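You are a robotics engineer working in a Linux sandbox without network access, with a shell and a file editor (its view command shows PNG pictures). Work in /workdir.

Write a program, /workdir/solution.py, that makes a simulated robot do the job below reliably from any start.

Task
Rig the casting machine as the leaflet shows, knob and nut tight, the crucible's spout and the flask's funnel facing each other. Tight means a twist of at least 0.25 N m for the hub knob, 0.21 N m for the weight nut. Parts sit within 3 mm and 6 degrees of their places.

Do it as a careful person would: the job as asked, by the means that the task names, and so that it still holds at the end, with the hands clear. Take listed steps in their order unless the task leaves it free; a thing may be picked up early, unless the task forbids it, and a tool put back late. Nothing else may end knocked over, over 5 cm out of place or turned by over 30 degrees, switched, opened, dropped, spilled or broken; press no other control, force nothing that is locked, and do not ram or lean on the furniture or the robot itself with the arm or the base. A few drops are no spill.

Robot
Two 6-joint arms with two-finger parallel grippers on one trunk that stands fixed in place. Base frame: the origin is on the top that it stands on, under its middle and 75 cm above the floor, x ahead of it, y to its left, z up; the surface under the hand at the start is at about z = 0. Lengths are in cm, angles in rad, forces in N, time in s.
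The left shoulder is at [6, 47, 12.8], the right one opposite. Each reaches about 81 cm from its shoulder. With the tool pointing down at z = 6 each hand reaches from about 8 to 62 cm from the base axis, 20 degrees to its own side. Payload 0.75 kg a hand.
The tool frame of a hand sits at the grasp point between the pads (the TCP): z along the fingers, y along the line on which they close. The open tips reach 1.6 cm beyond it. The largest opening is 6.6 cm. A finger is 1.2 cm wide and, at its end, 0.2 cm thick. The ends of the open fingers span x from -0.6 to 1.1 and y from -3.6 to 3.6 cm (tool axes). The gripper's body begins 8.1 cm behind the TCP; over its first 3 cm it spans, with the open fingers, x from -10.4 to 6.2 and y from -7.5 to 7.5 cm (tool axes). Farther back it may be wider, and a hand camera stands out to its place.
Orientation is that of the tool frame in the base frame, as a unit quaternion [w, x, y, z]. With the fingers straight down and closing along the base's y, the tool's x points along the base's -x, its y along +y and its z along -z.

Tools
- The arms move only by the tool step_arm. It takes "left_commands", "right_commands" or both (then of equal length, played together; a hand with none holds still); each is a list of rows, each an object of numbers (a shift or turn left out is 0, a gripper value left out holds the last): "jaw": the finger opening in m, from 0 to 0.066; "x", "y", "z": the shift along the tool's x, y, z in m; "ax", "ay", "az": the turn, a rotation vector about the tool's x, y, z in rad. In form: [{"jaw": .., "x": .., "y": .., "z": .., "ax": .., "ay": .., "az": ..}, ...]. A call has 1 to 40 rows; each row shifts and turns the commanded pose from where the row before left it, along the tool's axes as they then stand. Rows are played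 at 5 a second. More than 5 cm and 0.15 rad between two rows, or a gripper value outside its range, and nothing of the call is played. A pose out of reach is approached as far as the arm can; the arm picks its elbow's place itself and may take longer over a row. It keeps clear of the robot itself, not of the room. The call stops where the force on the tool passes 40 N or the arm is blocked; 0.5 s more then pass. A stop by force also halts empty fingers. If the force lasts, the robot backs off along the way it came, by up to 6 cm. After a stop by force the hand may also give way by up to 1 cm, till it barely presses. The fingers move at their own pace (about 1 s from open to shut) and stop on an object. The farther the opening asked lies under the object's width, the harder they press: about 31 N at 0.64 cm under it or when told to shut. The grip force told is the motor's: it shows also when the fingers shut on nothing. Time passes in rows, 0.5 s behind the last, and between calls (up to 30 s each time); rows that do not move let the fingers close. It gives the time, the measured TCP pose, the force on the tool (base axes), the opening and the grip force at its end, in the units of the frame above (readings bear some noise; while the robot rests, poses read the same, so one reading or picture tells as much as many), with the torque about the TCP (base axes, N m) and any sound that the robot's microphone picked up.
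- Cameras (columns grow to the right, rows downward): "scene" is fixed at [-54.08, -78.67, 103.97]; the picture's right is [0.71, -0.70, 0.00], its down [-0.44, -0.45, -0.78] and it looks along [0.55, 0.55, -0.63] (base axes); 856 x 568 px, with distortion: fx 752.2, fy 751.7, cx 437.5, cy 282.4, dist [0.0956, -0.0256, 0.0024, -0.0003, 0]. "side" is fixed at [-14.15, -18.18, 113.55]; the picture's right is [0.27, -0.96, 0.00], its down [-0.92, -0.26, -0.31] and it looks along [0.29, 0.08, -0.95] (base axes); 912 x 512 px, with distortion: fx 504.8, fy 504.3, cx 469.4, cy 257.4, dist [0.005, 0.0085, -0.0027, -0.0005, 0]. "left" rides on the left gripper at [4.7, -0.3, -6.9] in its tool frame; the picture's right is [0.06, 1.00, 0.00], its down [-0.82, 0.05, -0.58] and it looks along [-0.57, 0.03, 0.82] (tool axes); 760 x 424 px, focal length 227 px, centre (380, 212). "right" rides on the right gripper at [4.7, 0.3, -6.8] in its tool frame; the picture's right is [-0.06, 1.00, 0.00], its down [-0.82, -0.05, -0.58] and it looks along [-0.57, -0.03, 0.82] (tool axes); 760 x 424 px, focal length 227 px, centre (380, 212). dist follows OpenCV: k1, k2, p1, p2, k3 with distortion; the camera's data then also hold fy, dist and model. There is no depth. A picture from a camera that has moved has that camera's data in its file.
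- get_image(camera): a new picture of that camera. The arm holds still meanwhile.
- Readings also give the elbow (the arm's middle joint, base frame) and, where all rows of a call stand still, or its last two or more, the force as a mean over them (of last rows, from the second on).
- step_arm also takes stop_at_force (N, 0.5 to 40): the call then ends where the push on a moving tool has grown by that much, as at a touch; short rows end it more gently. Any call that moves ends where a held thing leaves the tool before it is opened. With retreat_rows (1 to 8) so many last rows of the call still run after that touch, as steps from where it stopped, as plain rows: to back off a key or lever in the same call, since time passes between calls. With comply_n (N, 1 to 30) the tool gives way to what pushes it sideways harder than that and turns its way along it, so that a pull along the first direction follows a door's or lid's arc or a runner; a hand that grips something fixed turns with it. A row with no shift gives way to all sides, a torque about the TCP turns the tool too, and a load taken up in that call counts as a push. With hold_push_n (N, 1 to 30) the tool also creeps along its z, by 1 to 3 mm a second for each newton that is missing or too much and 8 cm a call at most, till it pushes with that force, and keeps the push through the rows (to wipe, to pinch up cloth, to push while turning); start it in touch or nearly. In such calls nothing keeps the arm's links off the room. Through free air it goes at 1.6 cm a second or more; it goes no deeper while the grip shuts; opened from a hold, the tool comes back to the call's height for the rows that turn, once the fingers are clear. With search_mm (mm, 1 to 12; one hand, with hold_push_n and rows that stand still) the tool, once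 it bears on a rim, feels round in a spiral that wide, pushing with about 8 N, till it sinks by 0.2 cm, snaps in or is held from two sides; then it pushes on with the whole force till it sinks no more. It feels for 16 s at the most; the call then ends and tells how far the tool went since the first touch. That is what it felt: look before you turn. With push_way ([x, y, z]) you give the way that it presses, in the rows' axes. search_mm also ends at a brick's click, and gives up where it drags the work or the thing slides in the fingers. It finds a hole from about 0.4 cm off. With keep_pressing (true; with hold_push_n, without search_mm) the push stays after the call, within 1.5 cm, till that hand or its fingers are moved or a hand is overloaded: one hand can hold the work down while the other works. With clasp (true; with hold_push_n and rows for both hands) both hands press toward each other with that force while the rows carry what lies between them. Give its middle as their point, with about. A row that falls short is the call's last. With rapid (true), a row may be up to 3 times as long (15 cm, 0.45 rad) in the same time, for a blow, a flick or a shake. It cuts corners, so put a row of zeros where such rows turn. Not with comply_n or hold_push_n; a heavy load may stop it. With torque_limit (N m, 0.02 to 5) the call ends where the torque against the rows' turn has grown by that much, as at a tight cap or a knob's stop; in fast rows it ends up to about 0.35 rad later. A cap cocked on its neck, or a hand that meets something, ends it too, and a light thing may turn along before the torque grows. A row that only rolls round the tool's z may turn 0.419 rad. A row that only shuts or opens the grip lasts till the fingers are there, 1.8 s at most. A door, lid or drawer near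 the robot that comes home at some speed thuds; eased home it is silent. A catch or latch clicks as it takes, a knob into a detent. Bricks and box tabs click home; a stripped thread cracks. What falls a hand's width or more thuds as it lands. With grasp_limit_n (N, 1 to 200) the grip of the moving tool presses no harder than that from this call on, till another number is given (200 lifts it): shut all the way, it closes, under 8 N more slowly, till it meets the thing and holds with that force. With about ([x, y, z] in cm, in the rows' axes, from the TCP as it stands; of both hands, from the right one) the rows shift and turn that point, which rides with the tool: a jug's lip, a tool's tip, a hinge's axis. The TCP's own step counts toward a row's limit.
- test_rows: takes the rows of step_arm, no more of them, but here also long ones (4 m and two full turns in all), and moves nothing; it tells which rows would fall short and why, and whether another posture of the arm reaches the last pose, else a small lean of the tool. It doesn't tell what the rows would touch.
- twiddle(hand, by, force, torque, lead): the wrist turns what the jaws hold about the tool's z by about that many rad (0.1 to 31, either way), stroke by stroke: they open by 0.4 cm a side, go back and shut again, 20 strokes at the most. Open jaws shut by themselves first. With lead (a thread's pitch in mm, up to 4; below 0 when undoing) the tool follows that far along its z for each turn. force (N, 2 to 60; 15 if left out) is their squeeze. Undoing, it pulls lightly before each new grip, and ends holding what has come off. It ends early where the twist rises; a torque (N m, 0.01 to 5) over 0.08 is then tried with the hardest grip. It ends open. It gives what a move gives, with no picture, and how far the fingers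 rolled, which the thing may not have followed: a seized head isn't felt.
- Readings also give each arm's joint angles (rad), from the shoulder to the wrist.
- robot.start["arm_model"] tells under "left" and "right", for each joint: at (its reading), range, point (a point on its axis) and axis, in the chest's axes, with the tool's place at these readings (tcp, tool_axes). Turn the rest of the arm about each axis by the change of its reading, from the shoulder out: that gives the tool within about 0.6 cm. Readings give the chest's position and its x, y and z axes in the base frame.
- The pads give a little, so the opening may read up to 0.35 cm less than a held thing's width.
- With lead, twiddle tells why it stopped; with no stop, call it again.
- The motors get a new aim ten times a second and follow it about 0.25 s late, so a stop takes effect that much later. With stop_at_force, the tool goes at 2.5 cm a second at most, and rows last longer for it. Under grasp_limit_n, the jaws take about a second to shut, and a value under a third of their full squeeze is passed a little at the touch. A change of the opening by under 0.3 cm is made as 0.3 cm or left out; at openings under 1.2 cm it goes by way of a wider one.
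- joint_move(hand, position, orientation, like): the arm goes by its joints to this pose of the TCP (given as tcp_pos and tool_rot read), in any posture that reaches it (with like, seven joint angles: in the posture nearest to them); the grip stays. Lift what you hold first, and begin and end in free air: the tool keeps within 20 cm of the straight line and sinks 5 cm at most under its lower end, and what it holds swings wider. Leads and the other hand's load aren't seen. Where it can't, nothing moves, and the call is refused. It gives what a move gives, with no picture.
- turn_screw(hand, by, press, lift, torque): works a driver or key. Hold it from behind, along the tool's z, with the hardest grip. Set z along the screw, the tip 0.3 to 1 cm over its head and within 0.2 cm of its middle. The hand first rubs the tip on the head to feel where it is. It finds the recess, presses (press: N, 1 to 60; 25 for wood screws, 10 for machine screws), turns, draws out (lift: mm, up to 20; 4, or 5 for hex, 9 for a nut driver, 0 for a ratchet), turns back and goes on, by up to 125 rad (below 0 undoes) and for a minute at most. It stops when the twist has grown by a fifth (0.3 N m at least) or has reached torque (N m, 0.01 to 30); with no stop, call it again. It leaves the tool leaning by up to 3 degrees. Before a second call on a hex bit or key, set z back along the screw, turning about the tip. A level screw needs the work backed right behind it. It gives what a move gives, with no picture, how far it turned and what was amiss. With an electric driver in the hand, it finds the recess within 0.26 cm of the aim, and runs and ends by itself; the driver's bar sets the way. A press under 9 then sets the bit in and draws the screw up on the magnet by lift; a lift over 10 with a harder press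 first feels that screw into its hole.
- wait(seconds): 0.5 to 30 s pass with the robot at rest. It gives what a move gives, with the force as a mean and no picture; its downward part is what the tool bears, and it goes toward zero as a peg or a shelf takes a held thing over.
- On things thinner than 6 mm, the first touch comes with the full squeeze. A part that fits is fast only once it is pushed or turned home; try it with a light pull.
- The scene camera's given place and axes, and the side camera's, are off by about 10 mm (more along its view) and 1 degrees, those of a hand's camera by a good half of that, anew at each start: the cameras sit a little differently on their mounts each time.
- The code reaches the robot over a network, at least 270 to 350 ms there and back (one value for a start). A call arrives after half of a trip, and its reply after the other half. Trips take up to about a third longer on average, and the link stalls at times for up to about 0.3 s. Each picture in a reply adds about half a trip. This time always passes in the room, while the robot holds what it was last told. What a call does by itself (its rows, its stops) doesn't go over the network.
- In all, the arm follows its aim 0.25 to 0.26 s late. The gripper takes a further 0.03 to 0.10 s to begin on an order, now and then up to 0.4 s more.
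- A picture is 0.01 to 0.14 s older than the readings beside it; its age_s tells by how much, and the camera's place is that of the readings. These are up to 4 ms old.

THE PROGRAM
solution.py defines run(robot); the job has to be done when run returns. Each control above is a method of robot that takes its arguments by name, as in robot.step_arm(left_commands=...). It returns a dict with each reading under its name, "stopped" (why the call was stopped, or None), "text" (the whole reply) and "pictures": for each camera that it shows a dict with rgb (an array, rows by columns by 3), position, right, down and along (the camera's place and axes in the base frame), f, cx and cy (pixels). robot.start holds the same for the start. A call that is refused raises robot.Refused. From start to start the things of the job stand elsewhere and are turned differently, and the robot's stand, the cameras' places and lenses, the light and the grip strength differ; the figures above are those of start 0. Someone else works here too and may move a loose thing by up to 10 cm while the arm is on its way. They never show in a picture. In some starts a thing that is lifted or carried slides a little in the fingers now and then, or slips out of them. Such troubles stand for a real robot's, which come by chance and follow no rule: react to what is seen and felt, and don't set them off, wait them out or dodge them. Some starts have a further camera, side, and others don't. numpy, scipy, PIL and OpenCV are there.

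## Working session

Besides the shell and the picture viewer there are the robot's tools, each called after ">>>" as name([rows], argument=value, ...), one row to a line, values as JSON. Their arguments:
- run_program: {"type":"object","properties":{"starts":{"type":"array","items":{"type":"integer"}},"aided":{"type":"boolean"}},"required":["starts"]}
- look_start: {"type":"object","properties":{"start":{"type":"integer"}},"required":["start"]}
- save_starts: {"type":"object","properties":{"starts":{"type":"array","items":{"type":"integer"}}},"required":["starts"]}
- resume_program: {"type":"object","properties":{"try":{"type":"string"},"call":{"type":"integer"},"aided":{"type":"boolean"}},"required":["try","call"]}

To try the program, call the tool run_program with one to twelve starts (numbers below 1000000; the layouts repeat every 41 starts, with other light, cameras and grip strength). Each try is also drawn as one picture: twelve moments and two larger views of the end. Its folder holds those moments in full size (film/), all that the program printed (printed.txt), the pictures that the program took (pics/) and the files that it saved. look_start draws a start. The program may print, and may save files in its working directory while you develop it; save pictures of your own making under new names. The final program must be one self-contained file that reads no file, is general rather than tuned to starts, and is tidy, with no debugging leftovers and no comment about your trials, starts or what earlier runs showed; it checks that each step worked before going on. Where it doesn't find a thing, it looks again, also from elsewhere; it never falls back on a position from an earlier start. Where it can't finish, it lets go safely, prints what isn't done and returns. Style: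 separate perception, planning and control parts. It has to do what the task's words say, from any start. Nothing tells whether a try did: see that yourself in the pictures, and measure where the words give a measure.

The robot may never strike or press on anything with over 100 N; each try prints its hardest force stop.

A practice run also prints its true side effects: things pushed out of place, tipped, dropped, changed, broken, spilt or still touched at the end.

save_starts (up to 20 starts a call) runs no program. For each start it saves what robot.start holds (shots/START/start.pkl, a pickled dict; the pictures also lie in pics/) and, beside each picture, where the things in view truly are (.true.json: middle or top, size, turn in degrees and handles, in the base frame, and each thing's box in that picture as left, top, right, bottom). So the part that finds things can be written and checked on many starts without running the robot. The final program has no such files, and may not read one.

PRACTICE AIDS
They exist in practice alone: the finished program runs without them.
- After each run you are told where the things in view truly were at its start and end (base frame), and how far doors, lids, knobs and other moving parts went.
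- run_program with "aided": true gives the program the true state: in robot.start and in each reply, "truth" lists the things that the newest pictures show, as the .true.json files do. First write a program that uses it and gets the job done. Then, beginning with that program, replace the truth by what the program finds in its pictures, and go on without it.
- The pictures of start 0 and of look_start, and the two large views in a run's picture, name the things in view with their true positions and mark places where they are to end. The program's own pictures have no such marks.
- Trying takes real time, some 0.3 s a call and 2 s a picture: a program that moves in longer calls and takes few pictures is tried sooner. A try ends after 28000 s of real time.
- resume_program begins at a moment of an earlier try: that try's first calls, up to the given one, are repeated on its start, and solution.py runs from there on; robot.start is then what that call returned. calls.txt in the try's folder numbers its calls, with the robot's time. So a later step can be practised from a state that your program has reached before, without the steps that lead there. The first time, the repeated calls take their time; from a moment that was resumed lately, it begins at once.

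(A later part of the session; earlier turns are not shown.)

```bash
cd /workdir; cat src/q_hand.py
```

```text
class Hand(Arm):
    """What one arm does with the parts.

    load is the thing that it holds, hold that thing's pose in the tool's frame, and aloft tells that nothing else bears it.
    """

    SWEEP = 2.65

    def __init__(self, robot, side):
        super().__init__(robot, side)
        self.scene, self.load, self.hold, self.hold_known, self.aloft = None, None, None, False, False
        self.sign, self.parked = (1 if side == "left" else -1), False

    def look(self):
        """Takes a shot, and finds in it how the load lies in the fingers."""
        shot = Shot(self.picture(), self.eye, self.q, round(self.gap, 1))
        if self.load:
            self.check_grip()
            holds = [self.hold] if self.hold_known else [self.hold, GRIPS[self.load.kind].squared(self.hold)]
            fit = fit_held(self.scene, self.load, shot, holds, self.hold_known)
            if fit.support < 0.35:
                raise Trouble("the %s does not show in the fingers" % self.load.kind.name)
            self.hold, self.hold_known, self.load.pose = fit.pose, True, shot.tool @ fit.pose
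            shot.blockers.append((self.load.shape, inverse(self.eye.mount) @ self.hold))
        self.scene.watch(shot)
        return shot

    def check_grip(self):
        if not -0.9 < self.gap - GRIPS[self.load.kind].width < 0.55:
            raise Trouble("the fingers do not hold the %s squarely" % self.load.kind.name)

    def grip(self, squeeze=200):
        if self.send([], 0.0, 2, grasp_limit_n=squeeze):
            raise Trouble("the %s fingers were held up" % self.side)

    def open(self, gap):
        self.send([], gap, 2)

    def travel(self, goal, gap=None):
        """Goes to a pose by a way that keeps clear of everything known."""
        load = (self.load.shape, self.hold) if self.load else None
        poses = route(self.kin, self.tool, goal, self.scene.obstacles([self.load]), max(self.gap, gap or 0), load)
        if poses is None:
            raise Trouble("the %s arm has no free way" % self.side)
        self.parked = False
        self.follow(self.joints_along(poses), gap)

    def park(self):
        if not self.parked:
            self.travel(tool_pose([28, 45 * self.sign, 30], 0), self.OPEN)
            self.parked = True

    def withdraw(self, by):
        self.retreat(-self.tool[:3, 2], by, 1.2)

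    def pick(self, thing, way, rise):
        """Looks at a thing twice on the way down to it, takes it and lifts it; tells whether it was there."""
        grip = GRIPS[thing.kind]

        def grasp(back=0.0):
            return backed(thing.pose @ grip.poses[way], back)

        self.travel(pulled_in(self.kin, grasp(grip.standoff + 5), grasp(grip.standoff)), grip.opening)
        if not fit_loose(self.scene, thing, self.look(), 0.8):
            return False
        self.approach(grasp(grip.standoff), grasp(grip.standoff + 1))
        if not fit_loose(self.scene, thing, self.look(), 0.3):
            return False
        free = self.force
        self.approach(grasp(), grasp(grip.standoff))
        D("at grasp", mmdeg(difference(self.tool, grasp())), state(self))
        if (inverse(self.tool) @ grasp())[2, 3] > 0.55 or np.linalg.norm(self.force - free) > 13:
            raise Trouble("the fingers do not get down to the %s" % thing.kind.name)
        self.load, self.hold, self.hold_known = thing, inverse(self.tool) @ thing.pose, False
        self.hold[1, 3] -= apply(self.hold, grip.at)[1]
        self.grip(grip.squeeze)
        D("closed", state(self))
        self.check_grip()
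        if rise:
            self.lift(rise)
        self.look()
        return True

    def lift(self, by):
        self.aloft = True
        self.retreat(Z, by, 0.7)

    def carry(self, where):
        """The tool's pose that has the load at where."""
        return where @ inverse(self.hold)

    def press(self, start, farthest, force=3.5):
        """Goes down from a pose, in short stages, until it meets a force."""
        free = self.force[2]
        for stage in np.array_split(np.arange(0.1, farthest + 0.1, 0.1), max(1, round(farthest / 0.35))):
            self.follow(self.joints_along([lifted(start, -gone) for gone in stage]), rest=3, touching=True)
            behind = stage[-1] - start[2, 3] + self.tool[2, 3]
            D("  press %.2f behind %.2f" % (stage[-1], behind), mmdeg(difference(self.tool, start)), state(self))
            if behind > 0.9 or behind > 0.15 and self.force[2] - free > force:
                return

    def steer(self, goal, force, guided=False):
        """Lowers the load to a point by the shoulder, in steps so small that no joint trembles; tells whether it met a force.

        Unless something guides the load, the wrist keeps it over that point.
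        """
        free, slack = self.force[2], (self.tool @ self.hold)[2, 3] - goal[2] + 0.8
        for count in range(60):
            tool, jacobian = self.kin.forward(self.q)
            lever = tool[:3, :3] @ self.hold[:3, 3]
            miss = (goal - tool[:3, 3] - lever) * [not guided, not guided, 1]
            D("  steer", np.round(10 * miss, 1), state(self))
            if miss[2] > -0.02 or self.force[2] - free > force or slack < 0:
                break
            if miss[2] < -0.55:
                self.trim()
            down = 0.1 * (np.linalg.norm(miss[:2]) < 0.04 + 0.001 * count or miss[2] > -0.3)
            change, slack = np.zeros(6), slack - down
            change[[1, 3, 4]] = np.linalg.solve((carried(lever) @ jacobian)[:3, [1, 3, 4]],
                                                np.r_[np.clip(0.6 * miss[:2], -0.08, 0.08), -down])
            self.push([self.aim + change / 2, self.aim + change])
        return miss[2] <= -0.02

    def let_go(self):
        grip, self.load.pose, self.load, self.aloft = GRIPS[self.load.kind], self.tool @ self.hold, None, False
        self.relax()
        self.open(max(grip.opening, self.gap + 0.8))
        self.withdraw(grip.standoff + 1.5)

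    def abandon(self):
        """Lowers the load onto whatever is under it, and lets go."""
        with contextlib.suppress(Trouble):
            self.press(self.tool, self.tool[2, 3])
        with contextlib.suppress(Trouble):
            self.let_go()

    def set_down(self, where):
        """Stands the load on the table."""
        self.travel(self.carry(lifted(where, 2.0)))
        with contextlib.suppress(Trouble):
            self.look()
        self.approach(self.carry(lifted(where, 0.8)), self.carry(lifted(where, 1.6)))
        self.press(self.tool, self.tool[2, 3] - self.carry(where)[2, 3] + 0.7, force=3.0)
        self.let_go()

    def sight(self, shaky=False):
        """Takes a shot and finds the machine in it."""
        shot = self.look()
        if not fit_machine(self.scene, shot, shaky):
            raise Trouble("the machine does not show")
        return shot

    def enter(self, step, target):
        """Brings the load over its place by eye, and lowers it until it is guided; target() gives that place."""
        def over(height):
            return lifted(target(), step.entry + height)

        for height in (1.2, 0.65, 0.65, 0.65):
            goal = self.carry(over(height))
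            self.approach(goal, self.kin.forward(self.dipped(self.kin.solve(goal, self.q), -0.7))[0])
            self.sight()
            miss = difference(over(0.6), self.load.pose) * [1, 1, 1, 1, 1, step.period > 0]
            D("hover", mmdeg(miss), state(self))
            if np.all(abs(miss) < [0.25, 0.25, 0.35, 0.015, 0.015, 0.015]):
                break
        if self.steer(over(-0.4)[:3, 3], 2.5):
            D("touched", mmdeg(difference(self.tool @ self.hold, over(0))), state(self))
            self.shake()
            self.steer(over(-0.4)[:3, 3], 1.5, guided=True)
        self.sight()
        D("entered", mmdeg(difference(self.load.pose, over(0))), state(self))
        return self.load.pose[2, 3] < over(-0.15)[2, 3] and angle_between(self.load.pose[:3, 2], target()[:3, 2]) < 0.1

    def wobble(self, place, lean, way):
        """Rocks the load round its axis while bearing down on it ever more, until it sinks."""
        free, depth = self.force[2], 0.0
        for phases in np.split(np.arange(1, 97) * np.pi / 12, 12):
            depths = depth + np.linspace(0, 0.08, 9)[1:] * (self.force[2] - free < 4.5)
            leans = lean * np.minimum(phases, 1)[:, None] * np.c_[np.cos(phases), way * np.sin(phases)]
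            poses = [self.carry(nudged(place, np.r_[0, 0, -down, tipping, 0])) for tipping, down in zip(leans, depths)]
            self.follow(self.joints_along(poses), rest=1, touching=True)
            depth = depths[-1]
            D("  wobble %.2f" % depth, mmdeg(difference(self.tool @ self.hold, place)), state(self))
            if place[2, 3] - (self.tool @ self.hold)[2, 3] > 0.25:
                return

    def seat(self, step, target):
        """Slides the load down to its place, rocking it where it sticks; a threaded one goes as far as its thread."""
        def upright():
            place = target() @ pose(rotation=turn(-step.nose * Y))
            return pose([*place[:2, 3], self.load.pose[2, 3]], place[:3, :3])

        if np.linalg.norm(difference(self.load.pose, upright())[3:]) > 0.05:
            self.move(self.carry(upright()), touching=True)
        for attempt in range(5):
            if attempt:
                self.wobble(upright(), step.rock * (0.9 + 0.1 * attempt), (-1) ** attempt)
                self.sight()
            self.press(self.carry(upright()), self.load.pose[2, 3] - target()[2, 3] + 0.7)
            self.sight()
            D("lowered", mmdeg(difference(self.load.pose, target())), state(self))
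            height, lean = self.load.pose[2, 3] - target()[2, 3], angle_between(self.load.pose[:3, 2], target()[:3, 2])
            if height < step.entry - 0.25 if step.twist else height < 0.25 and lean < step.skew:
                return
        raise Trouble("the %s sticks on its way down" % step.kind.name)

    def centre(self, play, target):
        """Moves the load within the play that it has at its place, by eye, until it is in the middle."""
        def off(where):
            return difference(inverse(target()) @ where, np.eye(4)) @ play / (play @ play)

        for _ in range(3):
            miss = off(self.load.pose)
            D("centre %.2f" % miss, mmdeg(difference(self.load.pose, target())), state(self))
            if abs(miss) < 0.08:
                return
            self.relax()
            start = self.tool @ self.hold
            for lead in np.arange(0.1, abs(miss) + 0.8, 0.1):
                where = target() @ nudged(inverse(target()) @ start, -np.sign(miss) * lead * play)
                self.follow(self.joints_along([self.carry(where)]), rest=3, touching=True)
                D("  lead %.1f %.2f" % (lead, off(self.tool @ self.hold) - off(start)), state(self))
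                if np.sign(miss) * (off(start) - off(self.tool @ self.hold)) > abs(miss) - 0.05:
                    break
            self.sight()

    def mount(self, step, target):
        """Brings the load to its place, or on down if it has entered already, and lets go of it there."""
        if self.aloft:
            over = self.carry(lifted(target() @ pose(-step.short * X), step.entry + 2.0))
            self.travel(pulled_in(self.kin, lifted(over, 1.0), over))
        self.sight()
        for _ in range(5):
            if not self.aloft or self.enter(step, target):
                break
            self.lift(target()[2, 3] + step.entry + 1.5 - self.load.pose[2, 3])
            self.sight()
        else:
            raise Trouble("the %s does not go onto its place" % step.kind.name)
        self.aloft = False
        self.seat(step, target)
        if step.play is not None:
            self.centre(step.play, target)
        if step.twist:
            self.screw(step, target)
        self.let_go()

    def rolling(self, axis, angle, pace, sink=0.0):
        """The postures in which the tool turns clockwise about a body's z axis, pace a row, and sinks along it."""
        shares = np.linspace(0, 1, int(abs(angle) / pace) + 2)[1:]
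        return self.joints_along([axis @ pose(-s * sink * Z, turn(-s * angle * Z)) @ inverse(axis) @ self.tool for s in shares])

    def regrip(self, step, target, roll):
        """Lets go of a threaded part, rolls the wrist back to an angle, and takes the part anew by eye."""
        part, grip, self.load = self.load, GRIPS[step.kind], None

        def grasp():
            place = lifted(target(), max(part.pose[2, 3] - target()[2, 3], 0.0)) @ grip.poses[0, 0]
            yaw = heading(self.tool[:3, 0]) - heading(place[:3, 0])
            return target() @ pose(rotation=turn(yaw * Z)) @ inverse(target()) @ place

        self.open(grip.opening + 0.3)
        self.move(backed(grasp(), 0.3), step=0.5, rest=3)
        self.follow(self.rolling(target(), self.roll - roll, 0.12))
        shot = self.sight(shaky=True)
        if not fit_mounted(self.scene, part, [shot], lifted(target(), part.pose[2, 3] - target()[2, 3])):
            raise Trouble("the %s does not show on its thread" % step.kind.name)
        self.approach(grasp(), backed(grasp(), 0.6))
        D("regrip height %.2f" % (part.pose[2, 3] - target()[2, 3]), mmdeg(difference(self.tool, grasp())))
        self.load, self.hold = part, inverse(self.tool) @ part.pose
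        self.grip()
        self.check_grip()

    def twist(self, target, angle, pace, torque):
        """Turns a threaded part on by an angle; tells whether its torque grew by so much on the way."""
        postures = self.rolling(target(), angle, pace, THREAD * angle)
        stop = self.send(list(self.aims_for(postures)), rest=0, torque_limit=torque)
        D("twist", state(self), stop, mmdeg(difference(self.tool, self.kin.forward(postures[-1])[0])))
        if stop and "torque" not in stop:
            raise Trouble("the %s arm was held up (%s)" % (self.side, stop))
        return bool(stop)

    def screw(self, step, target):
        """Runs a threaded part down its thread stroke by stroke, and tightens it."""
        for _ in range(20):
            roll = self.roll
            met = self.twist(target, roll + self.SWEEP, 0.12, 0.12)
            self.load.pose = lifted(self.load.pose, -THREAD * (roll - self.roll))
            seated = met and self.load.pose[2, 3] - target()[2, 3] < 0.2
            self.regrip(step, target, np.clip(self.roll + 0.5, -1, 2.0) if seated else self.SWEEP)
            if seated:
                break
        else:
            raise Trouble("the %s does not run down its thread" % step.kind.name)
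        for margin in (0.1, 0.1, 0.07, 0.05, 0.03, 0.03):
            if self.twist(target, 0.6, 0.03, step.twist + margin):
                return
            self.regrip(step, target, np.clip(self.roll + 0.5, -1, 2.0))
        raise Trouble("the %s does not get tight" % step.kind.name)
```

```bash
cd /workdir; cat src/a_head.py; cat src/r_job.py
```

```text
"""Rigs the centrifugal casting machine as its leaflet shows.

Lengths are in cm, angles in rad unless a name says otherwise; a pose is a 4 x 4 matrix.
"""
import collections
import contextlib
import copy
import functools
import itertools

import cv2
import numpy as np
from scipy.spatial import ConvexHull, cKDTree
from scipy.spatial.transform import Rotation

cv2.setNumThreads(1)


# ======================================================================================
# Geometry
# ======================================================================================

X, Y, Z = np.eye(3)
FINGERS_DOWN = np.diag([-1.0, 1.0, -1.0])


def unit(v):
    v = np.asarray(v, float)
    return v / np.maximum(np.linalg.norm(v, axis=-1, keepdims=True), 1e-12)


def wrap(angle):
    return (angle + np.pi) % (2 * np.pi) - np.pi


def turn(rotvec):
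    return cv2.Rodrigues(np.asarray(rotvec, float))[0]


def rotvec_of(matrix):
    return Rotation.from_matrix(matrix[:3, :3]).as_rotvec()


def pose(position=(0, 0, 0), rotation=None):
    out = np.eye(4)
    out[:3, 3] = position
    if rotation is not None:
        out[:3, :3] = rotation
    return out


def inverse(t):
    return pose(-t[:3, :3].T @ t[:3, 3], t[:3, :3].T)


def apply(t, points):
    return np.asarray(points, float) @ t[:3, :3].T + t[:3, 3]


def shifted(t, shift):
    return pose(t[:3, 3] + shift, t[:3, :3])


def lifted(poses, by):
    return pose(by * Z) @ poses


def backed(tools, by):
    """Tool poses drawn back along their own axes."""
    return tools @ pose(-by * Z)


def nudged(t, change):
    """A pose shifted, and turned about its own origin, by six numbers in the outer axes."""
    return pose(t[:3, 3] + change[:3], turn(change[3:]) @ t[:3, :3])


def carried(lever):
    """The matrix that turns a body's nudge into the nudge of a point at the lever's end."""
    return np.block([[np.eye(3), np.cross(np.eye(3), lever).T], [np.zeros((3, 3)), np.eye(3)]])


def difference(a, b):
    return np.r_[a[:3, 3] - b[:3, 3], rotvec_of(a[:3, :3] @ b[:3, :3].T)]


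def swing(a, b):
    """The least rotation that takes direction a to direction b, as a rotation vector."""
    axis = np.cross(unit(a), unit(b))
    angle = np.arctan2(np.linalg.norm(axis), unit(a) @ unit(b))
    if np.linalg.norm(axis) < 1e-9:
        axis = np.cross(a, X if abs(unit(a)[0]) < 0.9 else Y)
    return unit(axis) * angle


def angle_between(a, b):
    return float(np.linalg.norm(swing(a, b)))


def heading(v):
    return float(np.arctan2(v[1], v[0]))


def tilt(t):
    return angle_between(t[:3, 2], Z)


def tool_pose(position, yaw, lean=(0, 0, 0)):
    """Fingers down, turned by yaw about the vertical and then leaned by a rotation vector."""
    return pose(position, turn(lean) @ turn(yaw * Z) @ FINGERS_DOWN)


def yaw_and_lean(tool):
    lean = swing(-Z, tool[:3, 2])
    return heading(turn(-lean) @ -tool[:3, 0]), lean


# ======================================================================================
# The job
# ======================================================================================

SURVEY = [(33, 22, 24, 0, 0), (35, 26, 23, 0, 0.45), (30, 10, 23, -90, 0.1), (30, 30, 24, -80, -0.1),
          (25, 12, 24, -170, 0.0), (17, 20, 23, -175, 0.3), (31, 30, 24, 90, 0.0), (32, 46, 24, 85, 0.25)]
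ANY_LEVEL = [1.0, 4.0, 6.5, 9.0, 11.5]
PATIENCE = 12


class Job:
    """Surveys the table, and then works through the leaflet's steps."""

    def __init__(self, robot):
        self.hands = [Hand(robot, side) for side in ("left", "right")]
        self.scene = Scene([hand.eye for hand in self.hands])
        self.planner, self.vantages = Planner(self.scene), collections.deque(maxlen=8)
        for hand in self.hands:
            hand.scene = self.scene

    def take(self, arm):
        """Gives one hand the room."""
        self.hands[1 - arm].park()
        return self.hands[arm]

    def scan(self, hand, shift):
        """Takes shots of one side of the table, and learns from them how the hand's camera sits and what the table looks like."""
        pictures = []
        for x, y, z, yaw, nod in SURVEY:
            with contextlib.suppress(Trouble):
                position = np.add([x, y, z], shift) * [1, hand.sign, 1]
                hand.travel(tool_pose(position, hand.sign * np.radians(yaw)) @ pose(rotation=turn(-nod * Y)), hand.OPEN)
            pictures.append((hand.picture(), hand.q))
        hand.eye.find_mount([picture for picture, _ in pictures], hand.gap)
        shots = [Shot(picture, hand.eye, q, hand.OPEN) for picture, q in pictures]
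        hand.eye.find_table_tint(shots)
        return shots

    def survey(self):
        scene, shots = self.scene, self.scene.survey
        for shift in ((0, 0, 0), (2, 5, -2)):
            shots[:] = [shot for arm in (0, 1) for shot in self.scan(self.take(arm), shift)]
            if scene.find_base(shots):
                break
        else:
            raise Trouble("the machine's base does not show")
        scene.find_top(shots)
        for attempt in range(3):
            if not scene.find_parts(shots, scene.missing(), SLIGHT, TOPPLED if attempt else []) and attempt:
                break
            scene.refine(shots)
        scene.find_clutter(scene.things)
        D("missing", [kind.name for kind in scene.missing()])
        for kind in scene.missing():
            self.attempt(self.search, kind)

    def views_of(self, point, count, thing=None, toward=None):
        """Takes shots of a point, or of a thing there, from several sides; those that were tried lately come last."""
        def vantage(tool):
            return np.r_[(tool @ hand.eye.mount)[:3, 3], point]

        obstacles, bodies, taken = self.scene.obstacles(), self.scene.bodies([thing]), []
        options = [viewpoints(hand.eye, point, obstacles, bodies, toward) for hand in self.hands]
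        arm = max((0, 1), key=lambda i: min(len(options[i]), 60) + 5 * (not self.hands[i].parked))
        hand = self.take(arm)
        for tool in sorted(options[arm], key=lambda tool: any(np.linalg.norm(vantage(tool) - old) < 3 for old in self.vantages)):
            if len(taken) < count and all(np.linalg.norm(vantage(tool) - other) > 7 for other in taken):
                taken.append(vantage(tool))
                self.vantages.append(vantage(tool))
                hand.travel(tool, hand.OPEN)
                yield hand.look()

    def search(self, kind, around=None):
        """Looks for a missing thing from nearby, until it is found and shows from other sides too."""
        scene, shots = self.scene, []
        place = self.planner.target(self.planner.pending(kind)[0])
        hunches = [(apply(place, kind.core) + 1.2 * Z, heading(place[:3, 0]))]
        for point in self.planner.search_points(kind, around):
            shots = shots[-9:] + list(self.views_of(point + 4 * Z * (kind is BAR), 3))
            near, within = best_views(shots, point, 5), np.linalg.norm(Plan.SPOTS - point[:2], axis=2) < 25
            for levels in ((), ANY_LEVEL) if near else ():
                found = scene.find_parts(near, [kind], SLIGHT + [np.pi], TOPPLED + [2.0, 2.5], within, levels,
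                                         hunches if levels and within[Plan.cells(place[:3, 3])] else ())
                found = list(filter(self.verify, found))
                D("search", kind.name, point, [(thing.pose[:3, 3], "%.2f" % tilt(thing.pose), TRUTH(thing)) for thing in found])
                if found:
                    return scene.find_clutter(found)

    def verify(self, thing):
        """Whether a thing shows from most sides where it is believed to be; it is forgotten if not."""
        votes = [fit_loose(self.scene, thing, shot, 0.8) for shot in self.views_of(thing.core, 3, thing)]
        shown = 2 * sum(votes) > len(votes)
        if not shown:
            self.scene.things.remove(thing)
        return shown

    def tell_ends(self, flask):
        """Finds a flask's funnel, if its ends can be seen where it lies; tells whether it is still there."""
        for shot in self.views_of(flask.core, 4, flask, flask.pose[:3, 0]):
            if not fit_loose(self.scene, flask, shot, 0.8):
                return False
            find_funnel(self.scene, flask, shot)
            if flask.ends_known:
                break
        return True

    def lose(self, thing):
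        D("lost", thing.kind.name)
        self.scene.things.remove(thing)
        self.search(thing.kind, thing.core)

    def confirm(self, step, thing, shots=()):
        """Whether a thing shows at a step's place, in one of the shots or else in new ones; if it shows nowhere, it is sought."""
        scene, shown = self.scene, False
        toward = thing.pose[:3, 0] if thing.kind is FLASK and step not in scene.mounted else None
        for shot in itertools.chain(shots if toward is None else (), self.views_of(thing.core, 3, thing, toward)):
            if fit_machine(scene, shot, shaky=True) and fit_mounted(scene, thing, [shot], self.planner.place_for(step, thing)):
                shown = True
                if toward is not None:
                    find_funnel(scene, thing, shot)
                D("placed", step.kind.name, mmdeg(self.planner.offset(step, thing.pose)), TRUTH(thing))
                if thing.ends_known and self.planner.seated(step, thing.pose):
                    return True
        scene.mounted.pop(step, None)
        if not shown:
            self.lose(thing)
        return False

    def inspect(self):
        """Makes sure that the uppermost parts are still at their places, unless a thread holds them."""
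        for step in self.planner.uppermost():
            if not step.twist:
                self.confirm(step, self.scene.mounted[step])

    def set_down(self, hand, spot):
        """Has a hand stand its load on the table; one that is left leaning is sought where it comes to rest."""
        thing = hand.load
        self.planner.relays[thing.kind] += 1
        self.planner.shunned.append(spot[:3, 3])
        hand.set_down(spot)
        self.planner.shunned.pop()
        if tilt(spot) > 0.1:
            self.lose(thing)

    def carry_out(self, move, step):
        hand, thing = self.take(move.arm), move.thing
        guided = move.spot is None and self.planner.guided(step, thing.pose)
        if not hand.pick(thing, move.way, 0 if guided else self.planner.rise(thing)):
            self.lose(thing)
        elif move.spot is not None:
            self.set_down(hand, move.spot)
        else:
            hand.mount(step, functools.partial(self.planner.target, step, move.angle))
            if self.confirm(step, thing, [hand.look()]):
                self.scene.mounted[step] = thing

    def advance(self, step):
        """Does the next thing on the way to a step."""
        scene = self.scene
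        if not scene.loose(step.kind):
            return self.search(step.kind)
        for thing in scene.loose(step.kind):
            if not (thing.ends_known or self.tell_ends(thing)):
                return self.lose(thing)
            if not step.twist and self.planner.seated(step, thing.pose) and self.confirm(step, thing):
                scene.mounted[step] = thing
                return
        move = self.planner.choose(step)
        D("=====", step.kind.name, ":", move.thing.kind.name, "cost %.1f" % move.cost, move.choice, move.angle, None if move.spot is None else move.spot[:3, 3], move.thing.pose[:3, 3], "tilt %.2f" % tilt(move.thing.pose))
        if move.cost > 70:
            if self.verify(move.thing):
                raise Trouble("the %s cannot be reached" % move.thing.kind.name)
            return
        try:
            self.carry_out(move, step)
        except Trouble:
            self.planner.note_setback(move)
            raise

    def recover(self):
        """Gets the hands free and clear after a trouble: a load is set down, and one that fell is sought."""
        for arm, hand in enumerate(self.hands):
            thing = hand.load
            if thing:
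                hand.relax()
                thing.pose = hand.tool @ hand.hold
                if not hand.aloft:
                    hand.let_go()
                elif hand.gap > 0.5:
                    hand.lift(self.planner.rise(thing) - 2)
                    self.set_down(hand, self.planner.resting_place(arm, thing, hand.hold))
                else:
                    hand.let_go()
                    self.lose(thing)
                    self.inspect()
            elif not hand.parked:
                hand.withdraw(4)

    def attempt(self, action, *arguments):
        """Does something, and recovers from the troubles that it meets."""
        for _ in range(4):
            try:
                return action(*arguments)
            except Trouble as trouble:
                print("Trouble:", trouble)
                D("TROUBLE", trouble, [state(hand) for hand in self.hands])
                action, arguments = self.recover, ()

    def work(self):
        self.survey()
        tries = collections.Counter()
        while self.planner.pending():
            step = self.planner.pending()[0]
            tries[step] += 1
            if tries[step] > PATIENCE:
                break
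            self.attempt(self.advance, step)
            for hand in self.hands:
                if hand.load:
                    hand.abandon()
            if not self.planner.pending():
                self.attempt(self.inspect)

    def finish(self):
        """Lets go of what is still held, and takes the hands out of the way."""
        for hand in self.hands:
            if hand.load:
                hand.abandon()
            self.attempt(hand.park)
        pending = self.planner.pending()
        print("Not mounted: " + ", ".join(step.kind.name for step in pending) if pending else "The machine is rigged.")


def main(robot):
    job = Job(robot)
    try:
        job.work()
    except Exception as trouble:
        print("Trouble:", trouble)
        D("Error", traceback.format_exc())
    job.finish()
```

```bash
cd /workdir; cat src/l_plan.py
```

```text
# ======================================================================================
# Planning
# ======================================================================================

TURNS = np.arange(24) * np.pi / 12
PITCHES, ROLLS = np.radians([(pitch, roll) for roll in (0, -7, 7, -14, 14) for pitch in (0, -15, 15, -28, 28, -37, 37, -44, 44)]
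                            + [(way * pitch, 0) for pitch in (60, 75, 90, 112, 134) for way in (-1, 1)]).T
UNROLLED = np.argmax(PITCHES == PITCHES[:, None], axis=1)
UNFIT = 1e3
LENS = np.array([4.7, 0, -6.9, 1])


def least(costs):
    return tuple(map(int, np.unravel_index(np.argmin(costs), costs.shape)))


class Grip:
    """The ways to hold a kind of part: a table of tool poses in its frame, by lean and by turn.

    The pads meet the part at the point at, with the tips staying at the height floor or over it.
    They lie square on it at the given turns (in steps of TURNS, and opposite to them) and with no
    roll; at the turns askew, or rolled by up to roll, they hold it well enough to set it down
    elsewhere. From standoff farther back the tips are clear of it. It can be stood upright by a
    hand that leans by up to flattest; let go of while it leans by up to sway, it falls upright.
    """

    def __init__(self, kind, at, floor, width, turns=range(12), askew=(), roll=0.0, standoff=2.5, squeeze=200,
                 flattest=0.768, sway=0.6):
        self.kind, self.at, self.width, self.standoff, self.squeeze = kind, np.array(at, float), width, standoff, squeeze
        self.opening, self.flattest, self.sway, self.steep = min(width + 1.2, 6.6), flattest, sway, abs(PITCHES) > flattest + 0.1
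        self.poses = np.array([[pose(self.at, turn(angle * Z)) @ grasp for angle in TURNS]
                               for grasp in map(self.grasp, PITCHES, ROLLS, itertools.repeat(self.at[2] - floor))])
        self.costs = np.add.outer(np.where(abs(ROLLS) > roll, UNFIT, 25 * abs(ROLLS)),
                                  [0 if i % 12 in turns else 7 if i % 12 in askew else UNFIT for i in range(len(TURNS))])
        usable = self.costs < UNFIT
        self.costs[usable] += UNFIT * (HAND.clearance(lifted(self.poses[usable], 50), cKDTree(kind.shape.skin + 50 * Z)) < 0.6)
        self.square = self.costs == 0

    def grasp(self, pitch, roll, depth):
        slant = abs(np.sin(roll)) / 2
        depth = max(depth - 0.53 * abs(np.sin(pitch)) - self.opening * slant, self.width * slant - 0.15)
        inset = np.clip(depth / np.cos(pitch), 0.2, 1.6)
        inset, rise = (inset, max(0.0, inset * np.cos(pitch) - depth)) if abs(pitch) < 0.9 else (0.4, 0.0)
        return pose(rise * Z, FINGERS_DOWN @ turn(roll * X) @ turn(pitch * Y)) @ pose([-PAD, 0, inset - 1.6])

    def nearest(self, hold, among=True):
        """The way of holding that is most like a hold (the part's pose in the tool's frame)."""
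        return least(np.where(among, -np.einsum("...ij,ji", self.poses[..., :3, :3], hold[:3, :3]), UNFIT))

    def squared(self, hold):
        """A hold as it is once the pads have turned the part square to them and drawn it to their middle."""
        across = hold[:3, :3] @ self.poses[self.nearest(hold, self.square)][:3, 1]
        contact = apply(hold, self.at)
        return pose(contact * [1, 0, 1], turn(swing(across, Y))) @ pose(-contact) @ hold


GRIPS = {grip.kind: grip for grip in (
    Grip(BAR, (BAR_BALANCE, 0, 0.7), 0.2, 3.6, turns=[0], roll=0.25),
    Grip(WASHER, (0, 0, 0.5), 0.2, 3.0),
    Grip(KNOB, (0, 0, 1.5), 0.35, 4.0, standoff=3.0),
    Grip(WEIGHT, (0, 0, 0.8), 0.3, 4.6),
    Grip(NUT, (0, 0, 1.1), 0.25, 3.0),
    Grip(CARRIAGE, (0, 0, 0.6), 0.2, 4.8, turns=[0, 6], askew=[1, 5, 7, 11], standoff=2.8),
    Grip(CRADLE, (0, 0, 1.6), 0.6, 5.2, turns=[0], askew=[1, 11], roll=0.25, standoff=3.2),
    Grip(FLASK, (0, 0, 0), -0.6, 5.0, turns=[0], roll=0.25, standoff=4.2),
    Grip(CRUCIBLE, (0, 0, 3.65), 2.5, 4.85, turns=[0, 1, 2, 10, 11], askew=[3, 9], roll=0.13, squeeze=15),
    Grip(ROD, (0, 0, 9.2), 8.3, 1.4, standoff=2.8, flattest=1.05, sway=0.05))}


class Step:
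    """One step of the leaflet: a part goes down to a place on its carrier, and meets it entry above that.

    twist is the torque that makes it tight, nose the angle by which its hole has to lead on the way
    down lest it lock, and rock the angle by which it is rocked where it sticks. play is the nudge by
    which it can still be moved once it is down, as much as takes it 1 cm; short tells how far short of
    its place it is brought there. slack and skew tell how far off it may seem to rest.
    """

    def __init__(self, kind, carrier, place, entry, twist=0.0, nose=0.0, rock=0.06, play=None, short=0.0, slack=0.28, skew=0.09):
        self.kind, self.carrier, self.place, self.entry = kind, carrier, np.array(place, float), entry
        self.twist, self.nose, self.rock, self.play, self.short = twist, nose, rock, play, short
        self.slack, self.skew = slack, skew if kind.period else 0.2
        self.period = 2 * np.pi if kind is FLASK else kind.period
        self.ways = GRIPS[kind].square & (PITCHES == 0 if twist else ~GRIPS[kind].steep)[:, None]

    def target(self, carrier, angle=0.0):
        return carrier @ pose(self.place, turn(angle * Z))


def on_spindle(kind, z, **more):
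    return Step(kind, BASE, (0, 0, z), SPINDLE_TOP - z, **more)


def on_stud(kind, z, **more):
    return Step(kind, BAR, (STUD, 0, z), STUD_TOP - z, **more)


STEPS = [on_spindle(BAR, HUB_TOP, nose=0.008, rock=0.036, play=np.eye(6)[5] / CRADLE_AT, slack=0.42),
         on_spindle(WASHER, HUB_TOP + BAR_THICKNESS),
         on_spindle(KNOB, HUB_TOP + BAR_THICKNESS + 0.8, twist=0.25),
         *(on_stud(WEIGHT, BAR_THICKNESS + 1.4 * i) for i in range(WEIGHT.count)),
         on_stud(NUT, BAR_THICKNESS + 1.4 * WEIGHT.count, twist=0.21),
         Step(CARRIAGE, BAR, (CARRIAGE_AT, 0, BAR_THICKNESS), 0.8),
         Step(CRADLE, BAR, (CRADLE_AT, 0, BAR_THICKNESS), 0.8),
         Step(FLASK, BAR, (CRADLE_AT, 0, BAR_THICKNESS + 3.65), 0.5, play=np.eye(6)[0], short=1.3, slack=0.24),
         Step(CRUCIBLE, BAR, (CARRIAGE_AT, 0, BAR_THICKNESS + 0.9), 0.9, slack=0.22, skew=0.065),
         Step(ROD, BASE, (*SOCKET, 0.8), SOCKET_TOP - 0.8)]


def shortfall(gap, wanted):
    return np.maximum(wanted - gap, 0)


def grasp_costs(kins, grip, tools, obstacles, rise, wanted=True):
    """How awkward it is for each arm to hold a part at the wanted tool poses, to let go and to lift it by rise."""
    stages = tools, backed(tools, grip.standoff), lifted(tools, rise)
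    leeway = np.array([np.min([kin.leeway(stage) for stage in stages], axis=0) for kin in kins])
    costs = np.where(wanted & (leeway > 0.1) & (tools[..., 2, 2] < -np.cos(grip.flattest + 0.22)), shortfall(leeway, 2.0), UNFIT)
    chosen = costs.min(axis=0) < UNFIT
    if chosen.any():
        tips, body = (np.min([shape.clearance(stage[chosen], obstacles) for stage in stages], axis=0)
                      for shape in (finger_sweep(grip.width, grip.opening), HAND))
        costs[:, chosen] += (2 * shortfall(tips, 0.5) + 40 * shortfall(tips, 0.08)
                             + 2 * shortfall(body, 1.6) + 15 * shortfall(body, 0.5))
    return costs + 2 * np.arccos(np.clip(-tools[..., 2, 2], -1, 1)) ** 2


def by_turn(costs):
    """A table of grasp costs as it would be with the part turned by each of TURNS."""
    return np.array([np.roll(costs, -k, axis=2) for k in range(len(TURNS))])


def hidden_from(cameras, spots, bodies):
    """For each of the cameras, the share of the spots that the bodies hide from it."""
    hidden = [[shape.hides(apply(inverse(where), spot), apply(inverse(where), cameras)) for shape, where in bodies]
              for spot in spots]
    return np.mean([np.any(by_body, axis=0) for by_body in hidden], axis=0)


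def blindness(step, target, bodies):
    """For each way of holding, the share of a step's entry that the hand's camera cannot see.

    The stop rod's own head may hide it.
    """
    grip, hover = GRIPS[step.kind], lifted(target, step.entry + 0.6)
    tools = hover @ grip.poses
    lenses = (tools @ LENS)[..., :3]
    hidden = hidden_from(lenses.reshape(-1, 3), hover[:3, 3] + lattice((0.7, 0.7, 0), 0.7), bodies).reshape(lenses.shape[:2])
    sight = unit(hover[:3, 3] - lenses)
    if step.kind is ROD:
        hidden += 5 * shortfall(np.linalg.norm(sight - unit(apply(hover, grip.at) - lenses), axis=-1), 0.2)
    return np.where(np.sum(sight * tools[..., :3, 0], axis=-1) > 0.03, 2.0, hidden)


def mount_costs(kins, step, target, obstacles, bodies):
    """grasp_costs at a step's place, each way of holding taking the best of the turns at which the part fits there.

    Also gives that turn. The casting arm comes square to the pads by itself, however they were rolled.
    """
    grip = GRIPS[step.kind]
    costs = grasp_costs(kins, grip, target @ grip.poses, obstacles, step.entry + 2.0, step.ways)
    costs += (abs(np.sign(PITCHES)) + 4 * PITCHES ** 2)[:, None] + 12 * blindness(step, target, bodies)
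    if step.twist:
        costs += np.array([0.3 * shortfall(kin.wrist_angles(target @ grip.poses)[1], 0) for kin in kins])
    if step.kind is BAR:
        costs = costs[:, UNROLLED]
    stride = max(1, round(step.period / TURNS[1]))
    options = by_turn(costs)[::stride]
    return options.min(axis=0), TURNS[::stride][options.argmin(axis=0)]


class Move:
    """One carry: an arm takes a thing in one way (lean, turn), and mounts it at an angle or sets it down at a spot."""

    def __init__(self, cost, thing, choice, angle=None, spot=None):
        self.cost, self.thing, self.choice, self.angle, self.spot = cost, thing, choice, angle, spot
        self.arm, self.way = choice[0], choice[1:]


def cheapest(moves):
    return min(moves, key=lambda move: move.cost)


class Planner:
    """Chooses which arm carries which part where.

    It keeps the setbacks that ways of taking a part have met, how often parts were set down, and the spots where that failed.
    """

    RELAY = 4.0

    def __init__(self, scene):
        self.scene, self.setbacks, self.relays, self.shunned = scene, {}, collections.Counter(), []

    @property
    def kins(self):
        return [eye.kin for eye in self.scene.eyes]

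    def pending(self, kind=None):
        return [step for step in STEPS if step not in self.scene.mounted and kind in (None, step.kind)]

    def target(self, step, angle=0.0):
        bar = self.scene.mounted.get(STEPS[0])
        carrier = self.scene.base.pose if step.carrier is BASE else bar.pose if bar else self.target(STEPS[0])
        return step.target(carrier, angle)

    def future(self, until=None):
        """The bodies that will have been mounted before a step, or at the end."""
        steps = itertools.takewhile(lambda step: step is not until, self.pending())
        return [(step.kind.shape, self.target(step)) for step in steps]

    def turn_at(self, step, where, period):
        """The turn of a part at where against a step's place, to the nearest period."""
        angle = heading((inverse(self.target(step)) @ where)[:3, 0])
        return period * round(angle / period) if period else angle

    def place_for(self, step, thing):
        """A step's place, turned so that it looks the same and comes nearest to how a thing lies."""
        return self.target(step, self.turn_at(step, thing.pose, thing.kind.period))

    def offset(self, step, where):
        """How far a part at where lies from a step's place."""
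        return difference(where, self.target(step, self.turn_at(step, where, step.period)))

    def uppermost(self):
        """The steps done on whose parts no other lies."""
        done = [step for step in STEPS if step in self.scene.mounted]
        return [step for i, step in enumerate(done)
                if all(np.linalg.norm((self.target(step) - self.target(later))[:2, 3]) > 1.5 for later in done[i + 1:])]

    def guided(self, step, where):
        """Whether a part at where has entered a step's place, and only has to go home."""
        off = self.offset(step, where)
        return (np.hypot(*off[:2]) < 0.3 + step.short / 2 and -0.3 < off[2] < step.entry - 0.1
                and np.hypot(*off[3:5]) < 0.15 and abs(off[5]) < (0.6 if step.kind is BAR else 0.12))

    def seated(self, step, where):
        off = self.offset(step, where)
        return np.linalg.norm(off[:3]) < step.slack and np.linalg.norm(off[3:]) < step.skew

    def rise(self, thing):
        """How far a thing has to be lifted to be free."""
        return max([3.0] + [self.target(step)[2, 3] + step.entry + 1.5 - thing.pose[2, 3] for step in STEPS
                            if np.linalg.norm((self.target(step) - thing.pose)[:2, 3]) < 1.5])

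    def search_points(self, kind, around):
        """Where to look for a thing, one point after the other: around a point first, if one is given, and then all over.

        What is glimpsed meanwhile is followed up at once.
        """
        def worth_a_look(point):
            return (-8 < point[0] < 68 and abs(point[1]) < 62 and all(np.linalg.norm(point - other) > 2.5 for other in visited)
                    and all(np.linalg.norm(point - thing.core) > 1.5 for thing in self.scene.things))

        visited, grid = [], [np.array([x, y, 6.0]) for x in (16, 35, 54) for y in (-36, -12, 12, 36)]
        grid += [np.array([2, y, 3.0]) for y in (-22, 22)]
        if around is None:
            sweep = [*filter(worth_a_look, self.scene.leads()), *grid]
        else:
            sweep = [np.r_[around[:2], 6], *sorted(grid, key=lambda point: np.linalg.norm(point - around))]
        for point in sweep:
            for _ in range(2):
                glimpses = [glimpse for glimpse in self.scene.glimpses[kind] if glimpse[0] > 0.27 and worth_a_look(glimpse[1])]
                if glimpses:
                    visited.append(max(glimpses, key=lambda glimpse: glimpse[0])[1])
                    yield visited[-1]
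            yield point

    def note_setback(self, move):
        """Makes the ways of taking a thing that are like a failed one dearer."""
        likeness = np.outer(np.exp(-np.hypot(PITCHES - PITCHES[move.way[0]], ROLLS - ROLLS[move.way[0]]) / 0.3),
                            np.exp(-abs(wrap(TURNS - TURNS[move.way[1]])) / 0.5))
        setbacks = self.setbacks.setdefault(move.thing.kind, np.zeros((len(self.kins), *likeness.shape)))
        setbacks[move.arm] += (3 + 0.15 * move.cost) * likeness

    def pick_costs(self, thing, gone=(), more=()):
        """grasp_costs where a thing lies, with some other things gone and more bodies there."""
        grip, gone = GRIPS[thing.kind], [thing, *gone]
        tools = thing.pose @ grip.poses
        costs = grasp_costs(self.kins, grip, tools, self.scene.obstacles(gone, more), self.rise(thing), grip.costs < UNFIT)
        over = [apply(other.pose, other.shape.skin) for other in self.scene.loose() if other not in gone]
        over += [apply(where, shape.skin) for shape, where in more] + [[-9 * Z]]
        lift = thing.shape.clearance(np.array([lifted(thing.pose, by) for by in (1, 2, 3)]), cKDTree(np.vstack(over))).min()
        outlook = unit((tools @ LENS)[..., :3] - apply(thing.pose, grip.at))[..., 2]
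        tips = np.array([(x, way * grip.opening / 2, 1.6, 1) for x in (-0.15, 0.9) for way in (-1, 1)])
        height = (tools @ tips.T)[..., 2, :].min(axis=-1) - thing.pose[2, 3] - thing.shape.lowest(thing.pose[:3, :3])
        return (costs + grip.costs + self.setbacks.get(thing.kind, 0) + 15 * (lift < -0.25) + 15 * shortfall(outlook, 0.55)
                + 40 * shortfall(height, 0.05))

    def mount_costs(self, step, thing):
        """mount_costs for a thing as they will be when its step comes."""
        future = self.future(step)
        earlier = [other for other in self.scene.loose() if other is thing or self.order(other) < STEPS.index(step)]
        obstacles, bodies = self.scene.obstacles(earlier, future), self.scene.bodies(earlier) + future
        return mount_costs(self.kins, step, self.target(step), obstacles, bodies)

    def order(self, thing):
        """The number of the last step that may take a thing."""
        return max(i for i, step in enumerate(STEPS) if step.kind is thing.kind)

    def choose(self, step):
        """The next carry on the way to a step."""
        moves = []
        for thing in self.scene.loose(step.kind):
            picks, (mounts, angles) = self.pick_costs(thing), self.mount_costs(step, thing)
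            if self.guided(step, thing.pose):
                angle = self.turn_at(step, thing.pose, step.period)
                choice = least(picks + UNFIT * ~step.ways + mounts * (step.kind is BAR))
                return Move(picks[choice], thing, choice, angle=angle)
            choice = least(picks + mounts)
            moves.append(Move((picks + mounts)[choice], thing, choice, angle=angles[choice]))
            if moves[-1].cost > picks.min() + mounts.min() + self.RELAY:
                moves.append(self.relay(thing, picks, mounts))
        return step is STEPS[0] and self.rescue() or self.unblocked(cheapest(moves))

    def rescue(self):
        """A carry that takes a part from where the rigged machine would stand in the hand's way, if there is one."""
        for thing in self.scene.loose():
            earlier = [other for other in self.scene.loose() if self.order(other) < self.order(thing)]
            then = self.pick_costs(thing, earlier, self.future(STEPS[self.order(thing)])).min()
            if then > self.RELAY and then > self.pick_costs(thing, earlier).min() + self.RELAY:
                move = self.unblocked(self.aside(thing))
                D("  rescue", thing.kind.name, "%.1f %.1f" % (then, move.cost), move.thing.kind.name)
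                if move.cost < then:
                    return move
        return None

    def unblocked(self, move, depth=2):
        """A move, or one that first takes away a part that hinders it."""
        thing, moves = move.thing, [move]
        near = [other for other in self.scene.loose() if other is not thing
                and np.linalg.norm(other.middle - thing.middle) < other.shape.ball[1] + thing.shape.ball[1] + 8]
        if depth and move.cost > self.RELAY and near:
            hindered, free = self.pick_costs(thing).min(), self.pick_costs(thing, near).min()
            for other in near if hindered > free + self.RELAY else ():
                gain = max(hindered - self.pick_costs(thing, [other]).min(),
                           0.5 * (self.pick_costs(thing, set(near) - {other}).min() - free))
                if gain > self.RELAY:
                    moves.append(self.unblocked(self.aside(other, away=[thing.core]), depth - 1))
                    moves[-1].cost += move.cost - gain
        return cheapest(moves)

    def aside(self, thing, picks=None, away=()):
        """The best carry of a thing to a free spot, from where it can be mounted later, and far away from some points."""
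        mounts = self.mount_costs(self.pending(thing.kind)[0], thing)[0]
        return self.relay(thing, self.pick_costs(thing) if picks is None else picks, mounts - mounts.min(), away)

    def resting_place(self, arm, thing, hold):
        """A free spot for what an arm holds."""
        picks = np.full((len(self.kins), *GRIPS[thing.kind].costs.shape), UNFIT)
        picks[arm][GRIPS[thing.kind].nearest(hold)] = 0
        return self.aside(thing, picks).spot

    def spots(self, thing, obstacles, arms, away):
        """Free spots on the table for a thing, within reach of the given arms; the handiest first."""
        top = cv2.erode(self.scene.top.astype(np.uint8), np.ones((25, 25))) > 0
        spots = np.pad(Plan.SPOTS[::5, ::5][top[::5, ::5]], ((0, 0), (0, 1)))
        room = cKDTree(obstacles.data[:, :2]).query(spots[:, :2])[0] - thing.kind.patch[1] / 2
        tools = np.array([[tool_pose(spot + 5 * Z, heading(spot - kin.shoulder)) for spot in spots] for kin in self.kins])
        leeway = np.min([self.kins[arm].leeway(tools[arm]) for arm in arms], axis=0)
        costs = (shortfall(room, 7) + 10 * shortfall(room, 2.5) + 2 * shortfall(leeway, 4) + 0.3 * shortfall(spots[:, 0], 18)
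                 + 0.02 * np.linalg.norm(spots - thing.core, axis=1)
                 + sum(shortfall(np.linalg.norm(spots - spot, axis=1), 12) for spot in self.shunned)
                 + sum(shortfall(np.linalg.norm(spots - point, axis=1), 25) for point in away))
        for _ in range(6):
            yield spots[np.argmin(costs)]
            costs[np.linalg.norm(spots - spots[np.argmin(costs)], axis=1) < 5] = np.inf

    def relay(self, thing, picks, onward, away=()):
        """The best carry to a free spot, given the costs of the picks here and of what follows a pick there."""
        grip, obstacles, moves = GRIPS[thing.kind], self.scene.obstacles([thing], self.future()), []
        level = pose(-grip.at * [1, 1, 0] - thing.shape.lowest(np.eye(3)) * Z)
        toll = self.RELAY + 2 * (self.relays[thing.kind] // thing.kind.count) ** 2 + 60 * shortfall(grip.sway, 0.4)
        leans = np.any(picks < picks.min() + 3, axis=(0, 2)) | np.any(onward < onward.min() + 3, axis=(0, 2))
        for spot in self.spots(thing, obstacles, {least(picks)[0], least(onward)[0]}, away):
            places = np.array([pose(spot, turn(angle * Z)) @ level for angle in TURNS])
            there = by_turn(grasp_costs(self.kins, grip, places[0] @ grip.poses, obstacles, 3.0, leans[:, None]))
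            room = thing.shape.clearance(lifted(places, 1.5), obstacles)
            first, second = picks + there, (there + onward).min(axis=(1, 2, 3)) + 20 * shortfall(room, 1.4)
            k = np.argmin(first.min(axis=(1, 2, 3)) + second)
            moves.append(Move(first[k].min() + second[k] + toll, thing, least(first[k]), spot=places[k]))
        return cheapest(moves + list(self.rightings(thing, picks, obstacles, away)))

    def rightings(self, thing, picks, obstacles, away):
        """Carries that put a toppled thing on a free spot.

        It is left near enough upright to fall so, or else on its side and handily turned.
        """
        grip = GRIPS[thing.kind]
        uprighting = abs(PITCHES) < grip.flattest + grip.sway
        for lean in np.flatnonzero(grip.steep & (picks.min(axis=(0, 2)) < UNFIT)):
            (arm, way), pitch = least(picks[:, lean]), PITCHES[lean]
            left = abs(pitch) - grip.flattest if uprighting[lean] else np.pi / 2
            rotation = turn(np.sign(pitch) * -left * Y) @ turn(-TURNS[way] * Z)
            level = pose(-rotation @ grip.at * [1, 1, 0] - thing.shape.lowest(rotation) * Z, rotation)
            spot = next(self.spots(thing, obstacles, [arm], away))
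            places = np.array([pose(spot, turn(angle * Z)) @ level for angle in TURNS])
            there = grasp_costs(self.kins, grip, places @ grip.poses[lean, way], obstacles, 3.0)[arm]
            if not uprighting[lean]:
                onward = places[:, None] @ grip.poses[uprighting, way]
                there += grasp_costs(self.kins, grip, onward, obstacles, 3.0).min(axis=(0, 2))
            cost = picks[arm, lean, way] + there.min() + self.RELAY * (2 + 2 * left)
            yield Move(cost, thing, (arm, lean, way), spot=places[there.argmin()])


def viewpoints(eye, point, obstacles, bodies, toward=None):
    """Tool poses from which the hand camera sees a point from nearby and past the bodies, the best first.

    With toward they see either end of a flask that lies that way, at a slant.
    """
    ahead = (7, 10) if toward is not None else (-1, 4)
    stands = np.array([tool_pose([-by, side, up], 0) for by in ahead for side in (-8, 0, 8) for up in (7, 11, 16)])
    tools = np.zeros((0, 4, 4))
    for nod in (0, 0.5, 0.9):
        if len(tools) < 30:
            more = np.concatenate([pose(point, turn(yaw * Z) @ turn(nod * Y)) @ stands for yaw in TURNS])
            tools = np.concatenate([tools, more[eye.kin.leeway(more) > 0.5]])
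    if not len(tools):
        return []
    room = np.min([shape.clearance(tools, obstacles) for shape in (HAND, finger_sweep(0.0, 7.0))], axis=0)
    cameras = (tools @ eye.mount)[:, :3, 3]
    seen = np.einsum("ni,nij->nj", unit(point - cameras), tools[:, :3, :3])
    behind_fingers = (np.arctan2(-seen[:, 0], seen[:, 2]) > 0.4) & (abs(seen[:, 1]) > 0.1)
    useful = (room > 2.5) & ~behind_fingers
    costs = 0.1 * np.linalg.norm(cameras - point, axis=1)
    if toward is None:
        costs += 2 * hidden_from(cameras, [point], bodies)
    else:
        slant = unit(cameras - point) @ toward
        ends = [hidden_from(cameras, point + way * FLASK_END * toward + [-1.2 * Z, Z], bodies) for way in (1, -1)]
        costs += 8 * shortfall(abs(slant), 0.65) + 3 * np.where(slant > 0, *ends)
        useful &= abs(slant) > 0.48
    return [tools[i] for i in np.argsort(costs) if useful[i]]


def pulled_in(kin, tool, safe):
    """A pose near tool that the arm reaches about as well as the pose safe.

    It is drawn toward or pushed away from the shoulder for that, and if need be toward safe.
    """
    margin = min(0.5, kin.leeway(safe))
    for share in (0, 0.3, 0.6):
        near = shifted(tool, share * (safe - tool)[:3, 3])
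        out = kin.wrist(near) - kin.shoulder
        fence = min(kin.fences, key=lambda normal: out @ normal)
        near = shifted(near, shortfall(out @ fence, margin + 0.1) * fence)
        out = unit((out - fence * (out @ fence) * (out @ fence < 3)) * [1, 1, 0])
        options = np.array([shifted(near, by * out) for by in sorted(np.arange(-25, 15, 0.5), key=abs)])
        options = options[kin.leeway(options) >= margin]
        if len(options):
            return options[0]
    return safe


def detours(kin, start, goal):
    """Lists of poses to pass on the way from start to goal, with the height that they keep; the shortest first.

    The wider ones pass a stop at a radius from the shoulder, after one share of the way and another share of the turn.
    """
    yield [], 0
    plain = itertools.product((0, 5, 10), (12, 16, 20, 24, 28), (None, 40, 30), [0.5], [0.5])
    for back, height, radius, gone, turned in [*plain, *itertools.product([0], (16, 24), (42, 32), (0, 0.5, 1), (0, 0.5, 1))]:
        first = pulled_in(kin, backed(start, back), start)
        stops = [pulled_in(kin, lifted(end, max(height - end[2, 3], 0)), end) for end in (first, goal)]
        if radius:
            line = [stops[0], *kin.path(*stops, 3.0, 0.1)]
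            middle = pose(line[round(gone * (len(line) - 1))][:3, 3], line[round(turned * (len(line) - 1))][:3, :3])
            out = (kin.wrist(middle) - kin.shoulder) * [1, 1, 0]
            stops.insert(1, shifted(middle, radius * unit(out) - out))
        yield [first, *stops], height


def route(kin, start, goal, obstacles, gap, load=None):
    """The best of some ways between two poses that keep the hand and its load (shape, pose) clear; None if all would touch."""
    bodies = [(HAND, np.eye(4)), (finger_sweep(0.0, float(np.ceil(gap))), np.eye(4))] + ([load] if load else [])

    def room(poses):
        return np.min([shape.clearance(poses @ local, obstacles) for shape, local in bodies], axis=0)

    wanted = min(2.5, *(room(np.array([start, goal])) - 0.05))
    best, best_cost = None, np.inf
    for stops, height in detours(kin, start, goal):
        toll = 0.02 * height * bool(load)
        if toll > best_cost - 0.1:
            continue
        legs = zip([start] + stops, stops + [goal])
        poses = np.array([t for a, b in legs if np.abs(a - b).max() > 1e-3 for t in kin.path(a, b, 2.5, 0.105)] or [goal])
        strain = shortfall(kin.leeway(poses), min(0, kin.leeway(start))).max()
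        if strain < 0.4:
            ends = np.min([np.linalg.norm(poses[:, :3, 3] - end[:3, 3], axis=1) for end in (start, goal)], axis=0)
            gaps = room(poses)
            cost = shortfall(gaps, np.minimum(wanted + 0.25 * ends, 2.5)).max() + 5 * strain + toll
            if cost < best_cost - 0.1 and gaps.min() > min(wanted - 0.3, 0.3):
                best, best_cost = poses, cost
    D("route %.2f" % best_cost, None if best is None else len(best), goal[:3, 3])
    return best
```

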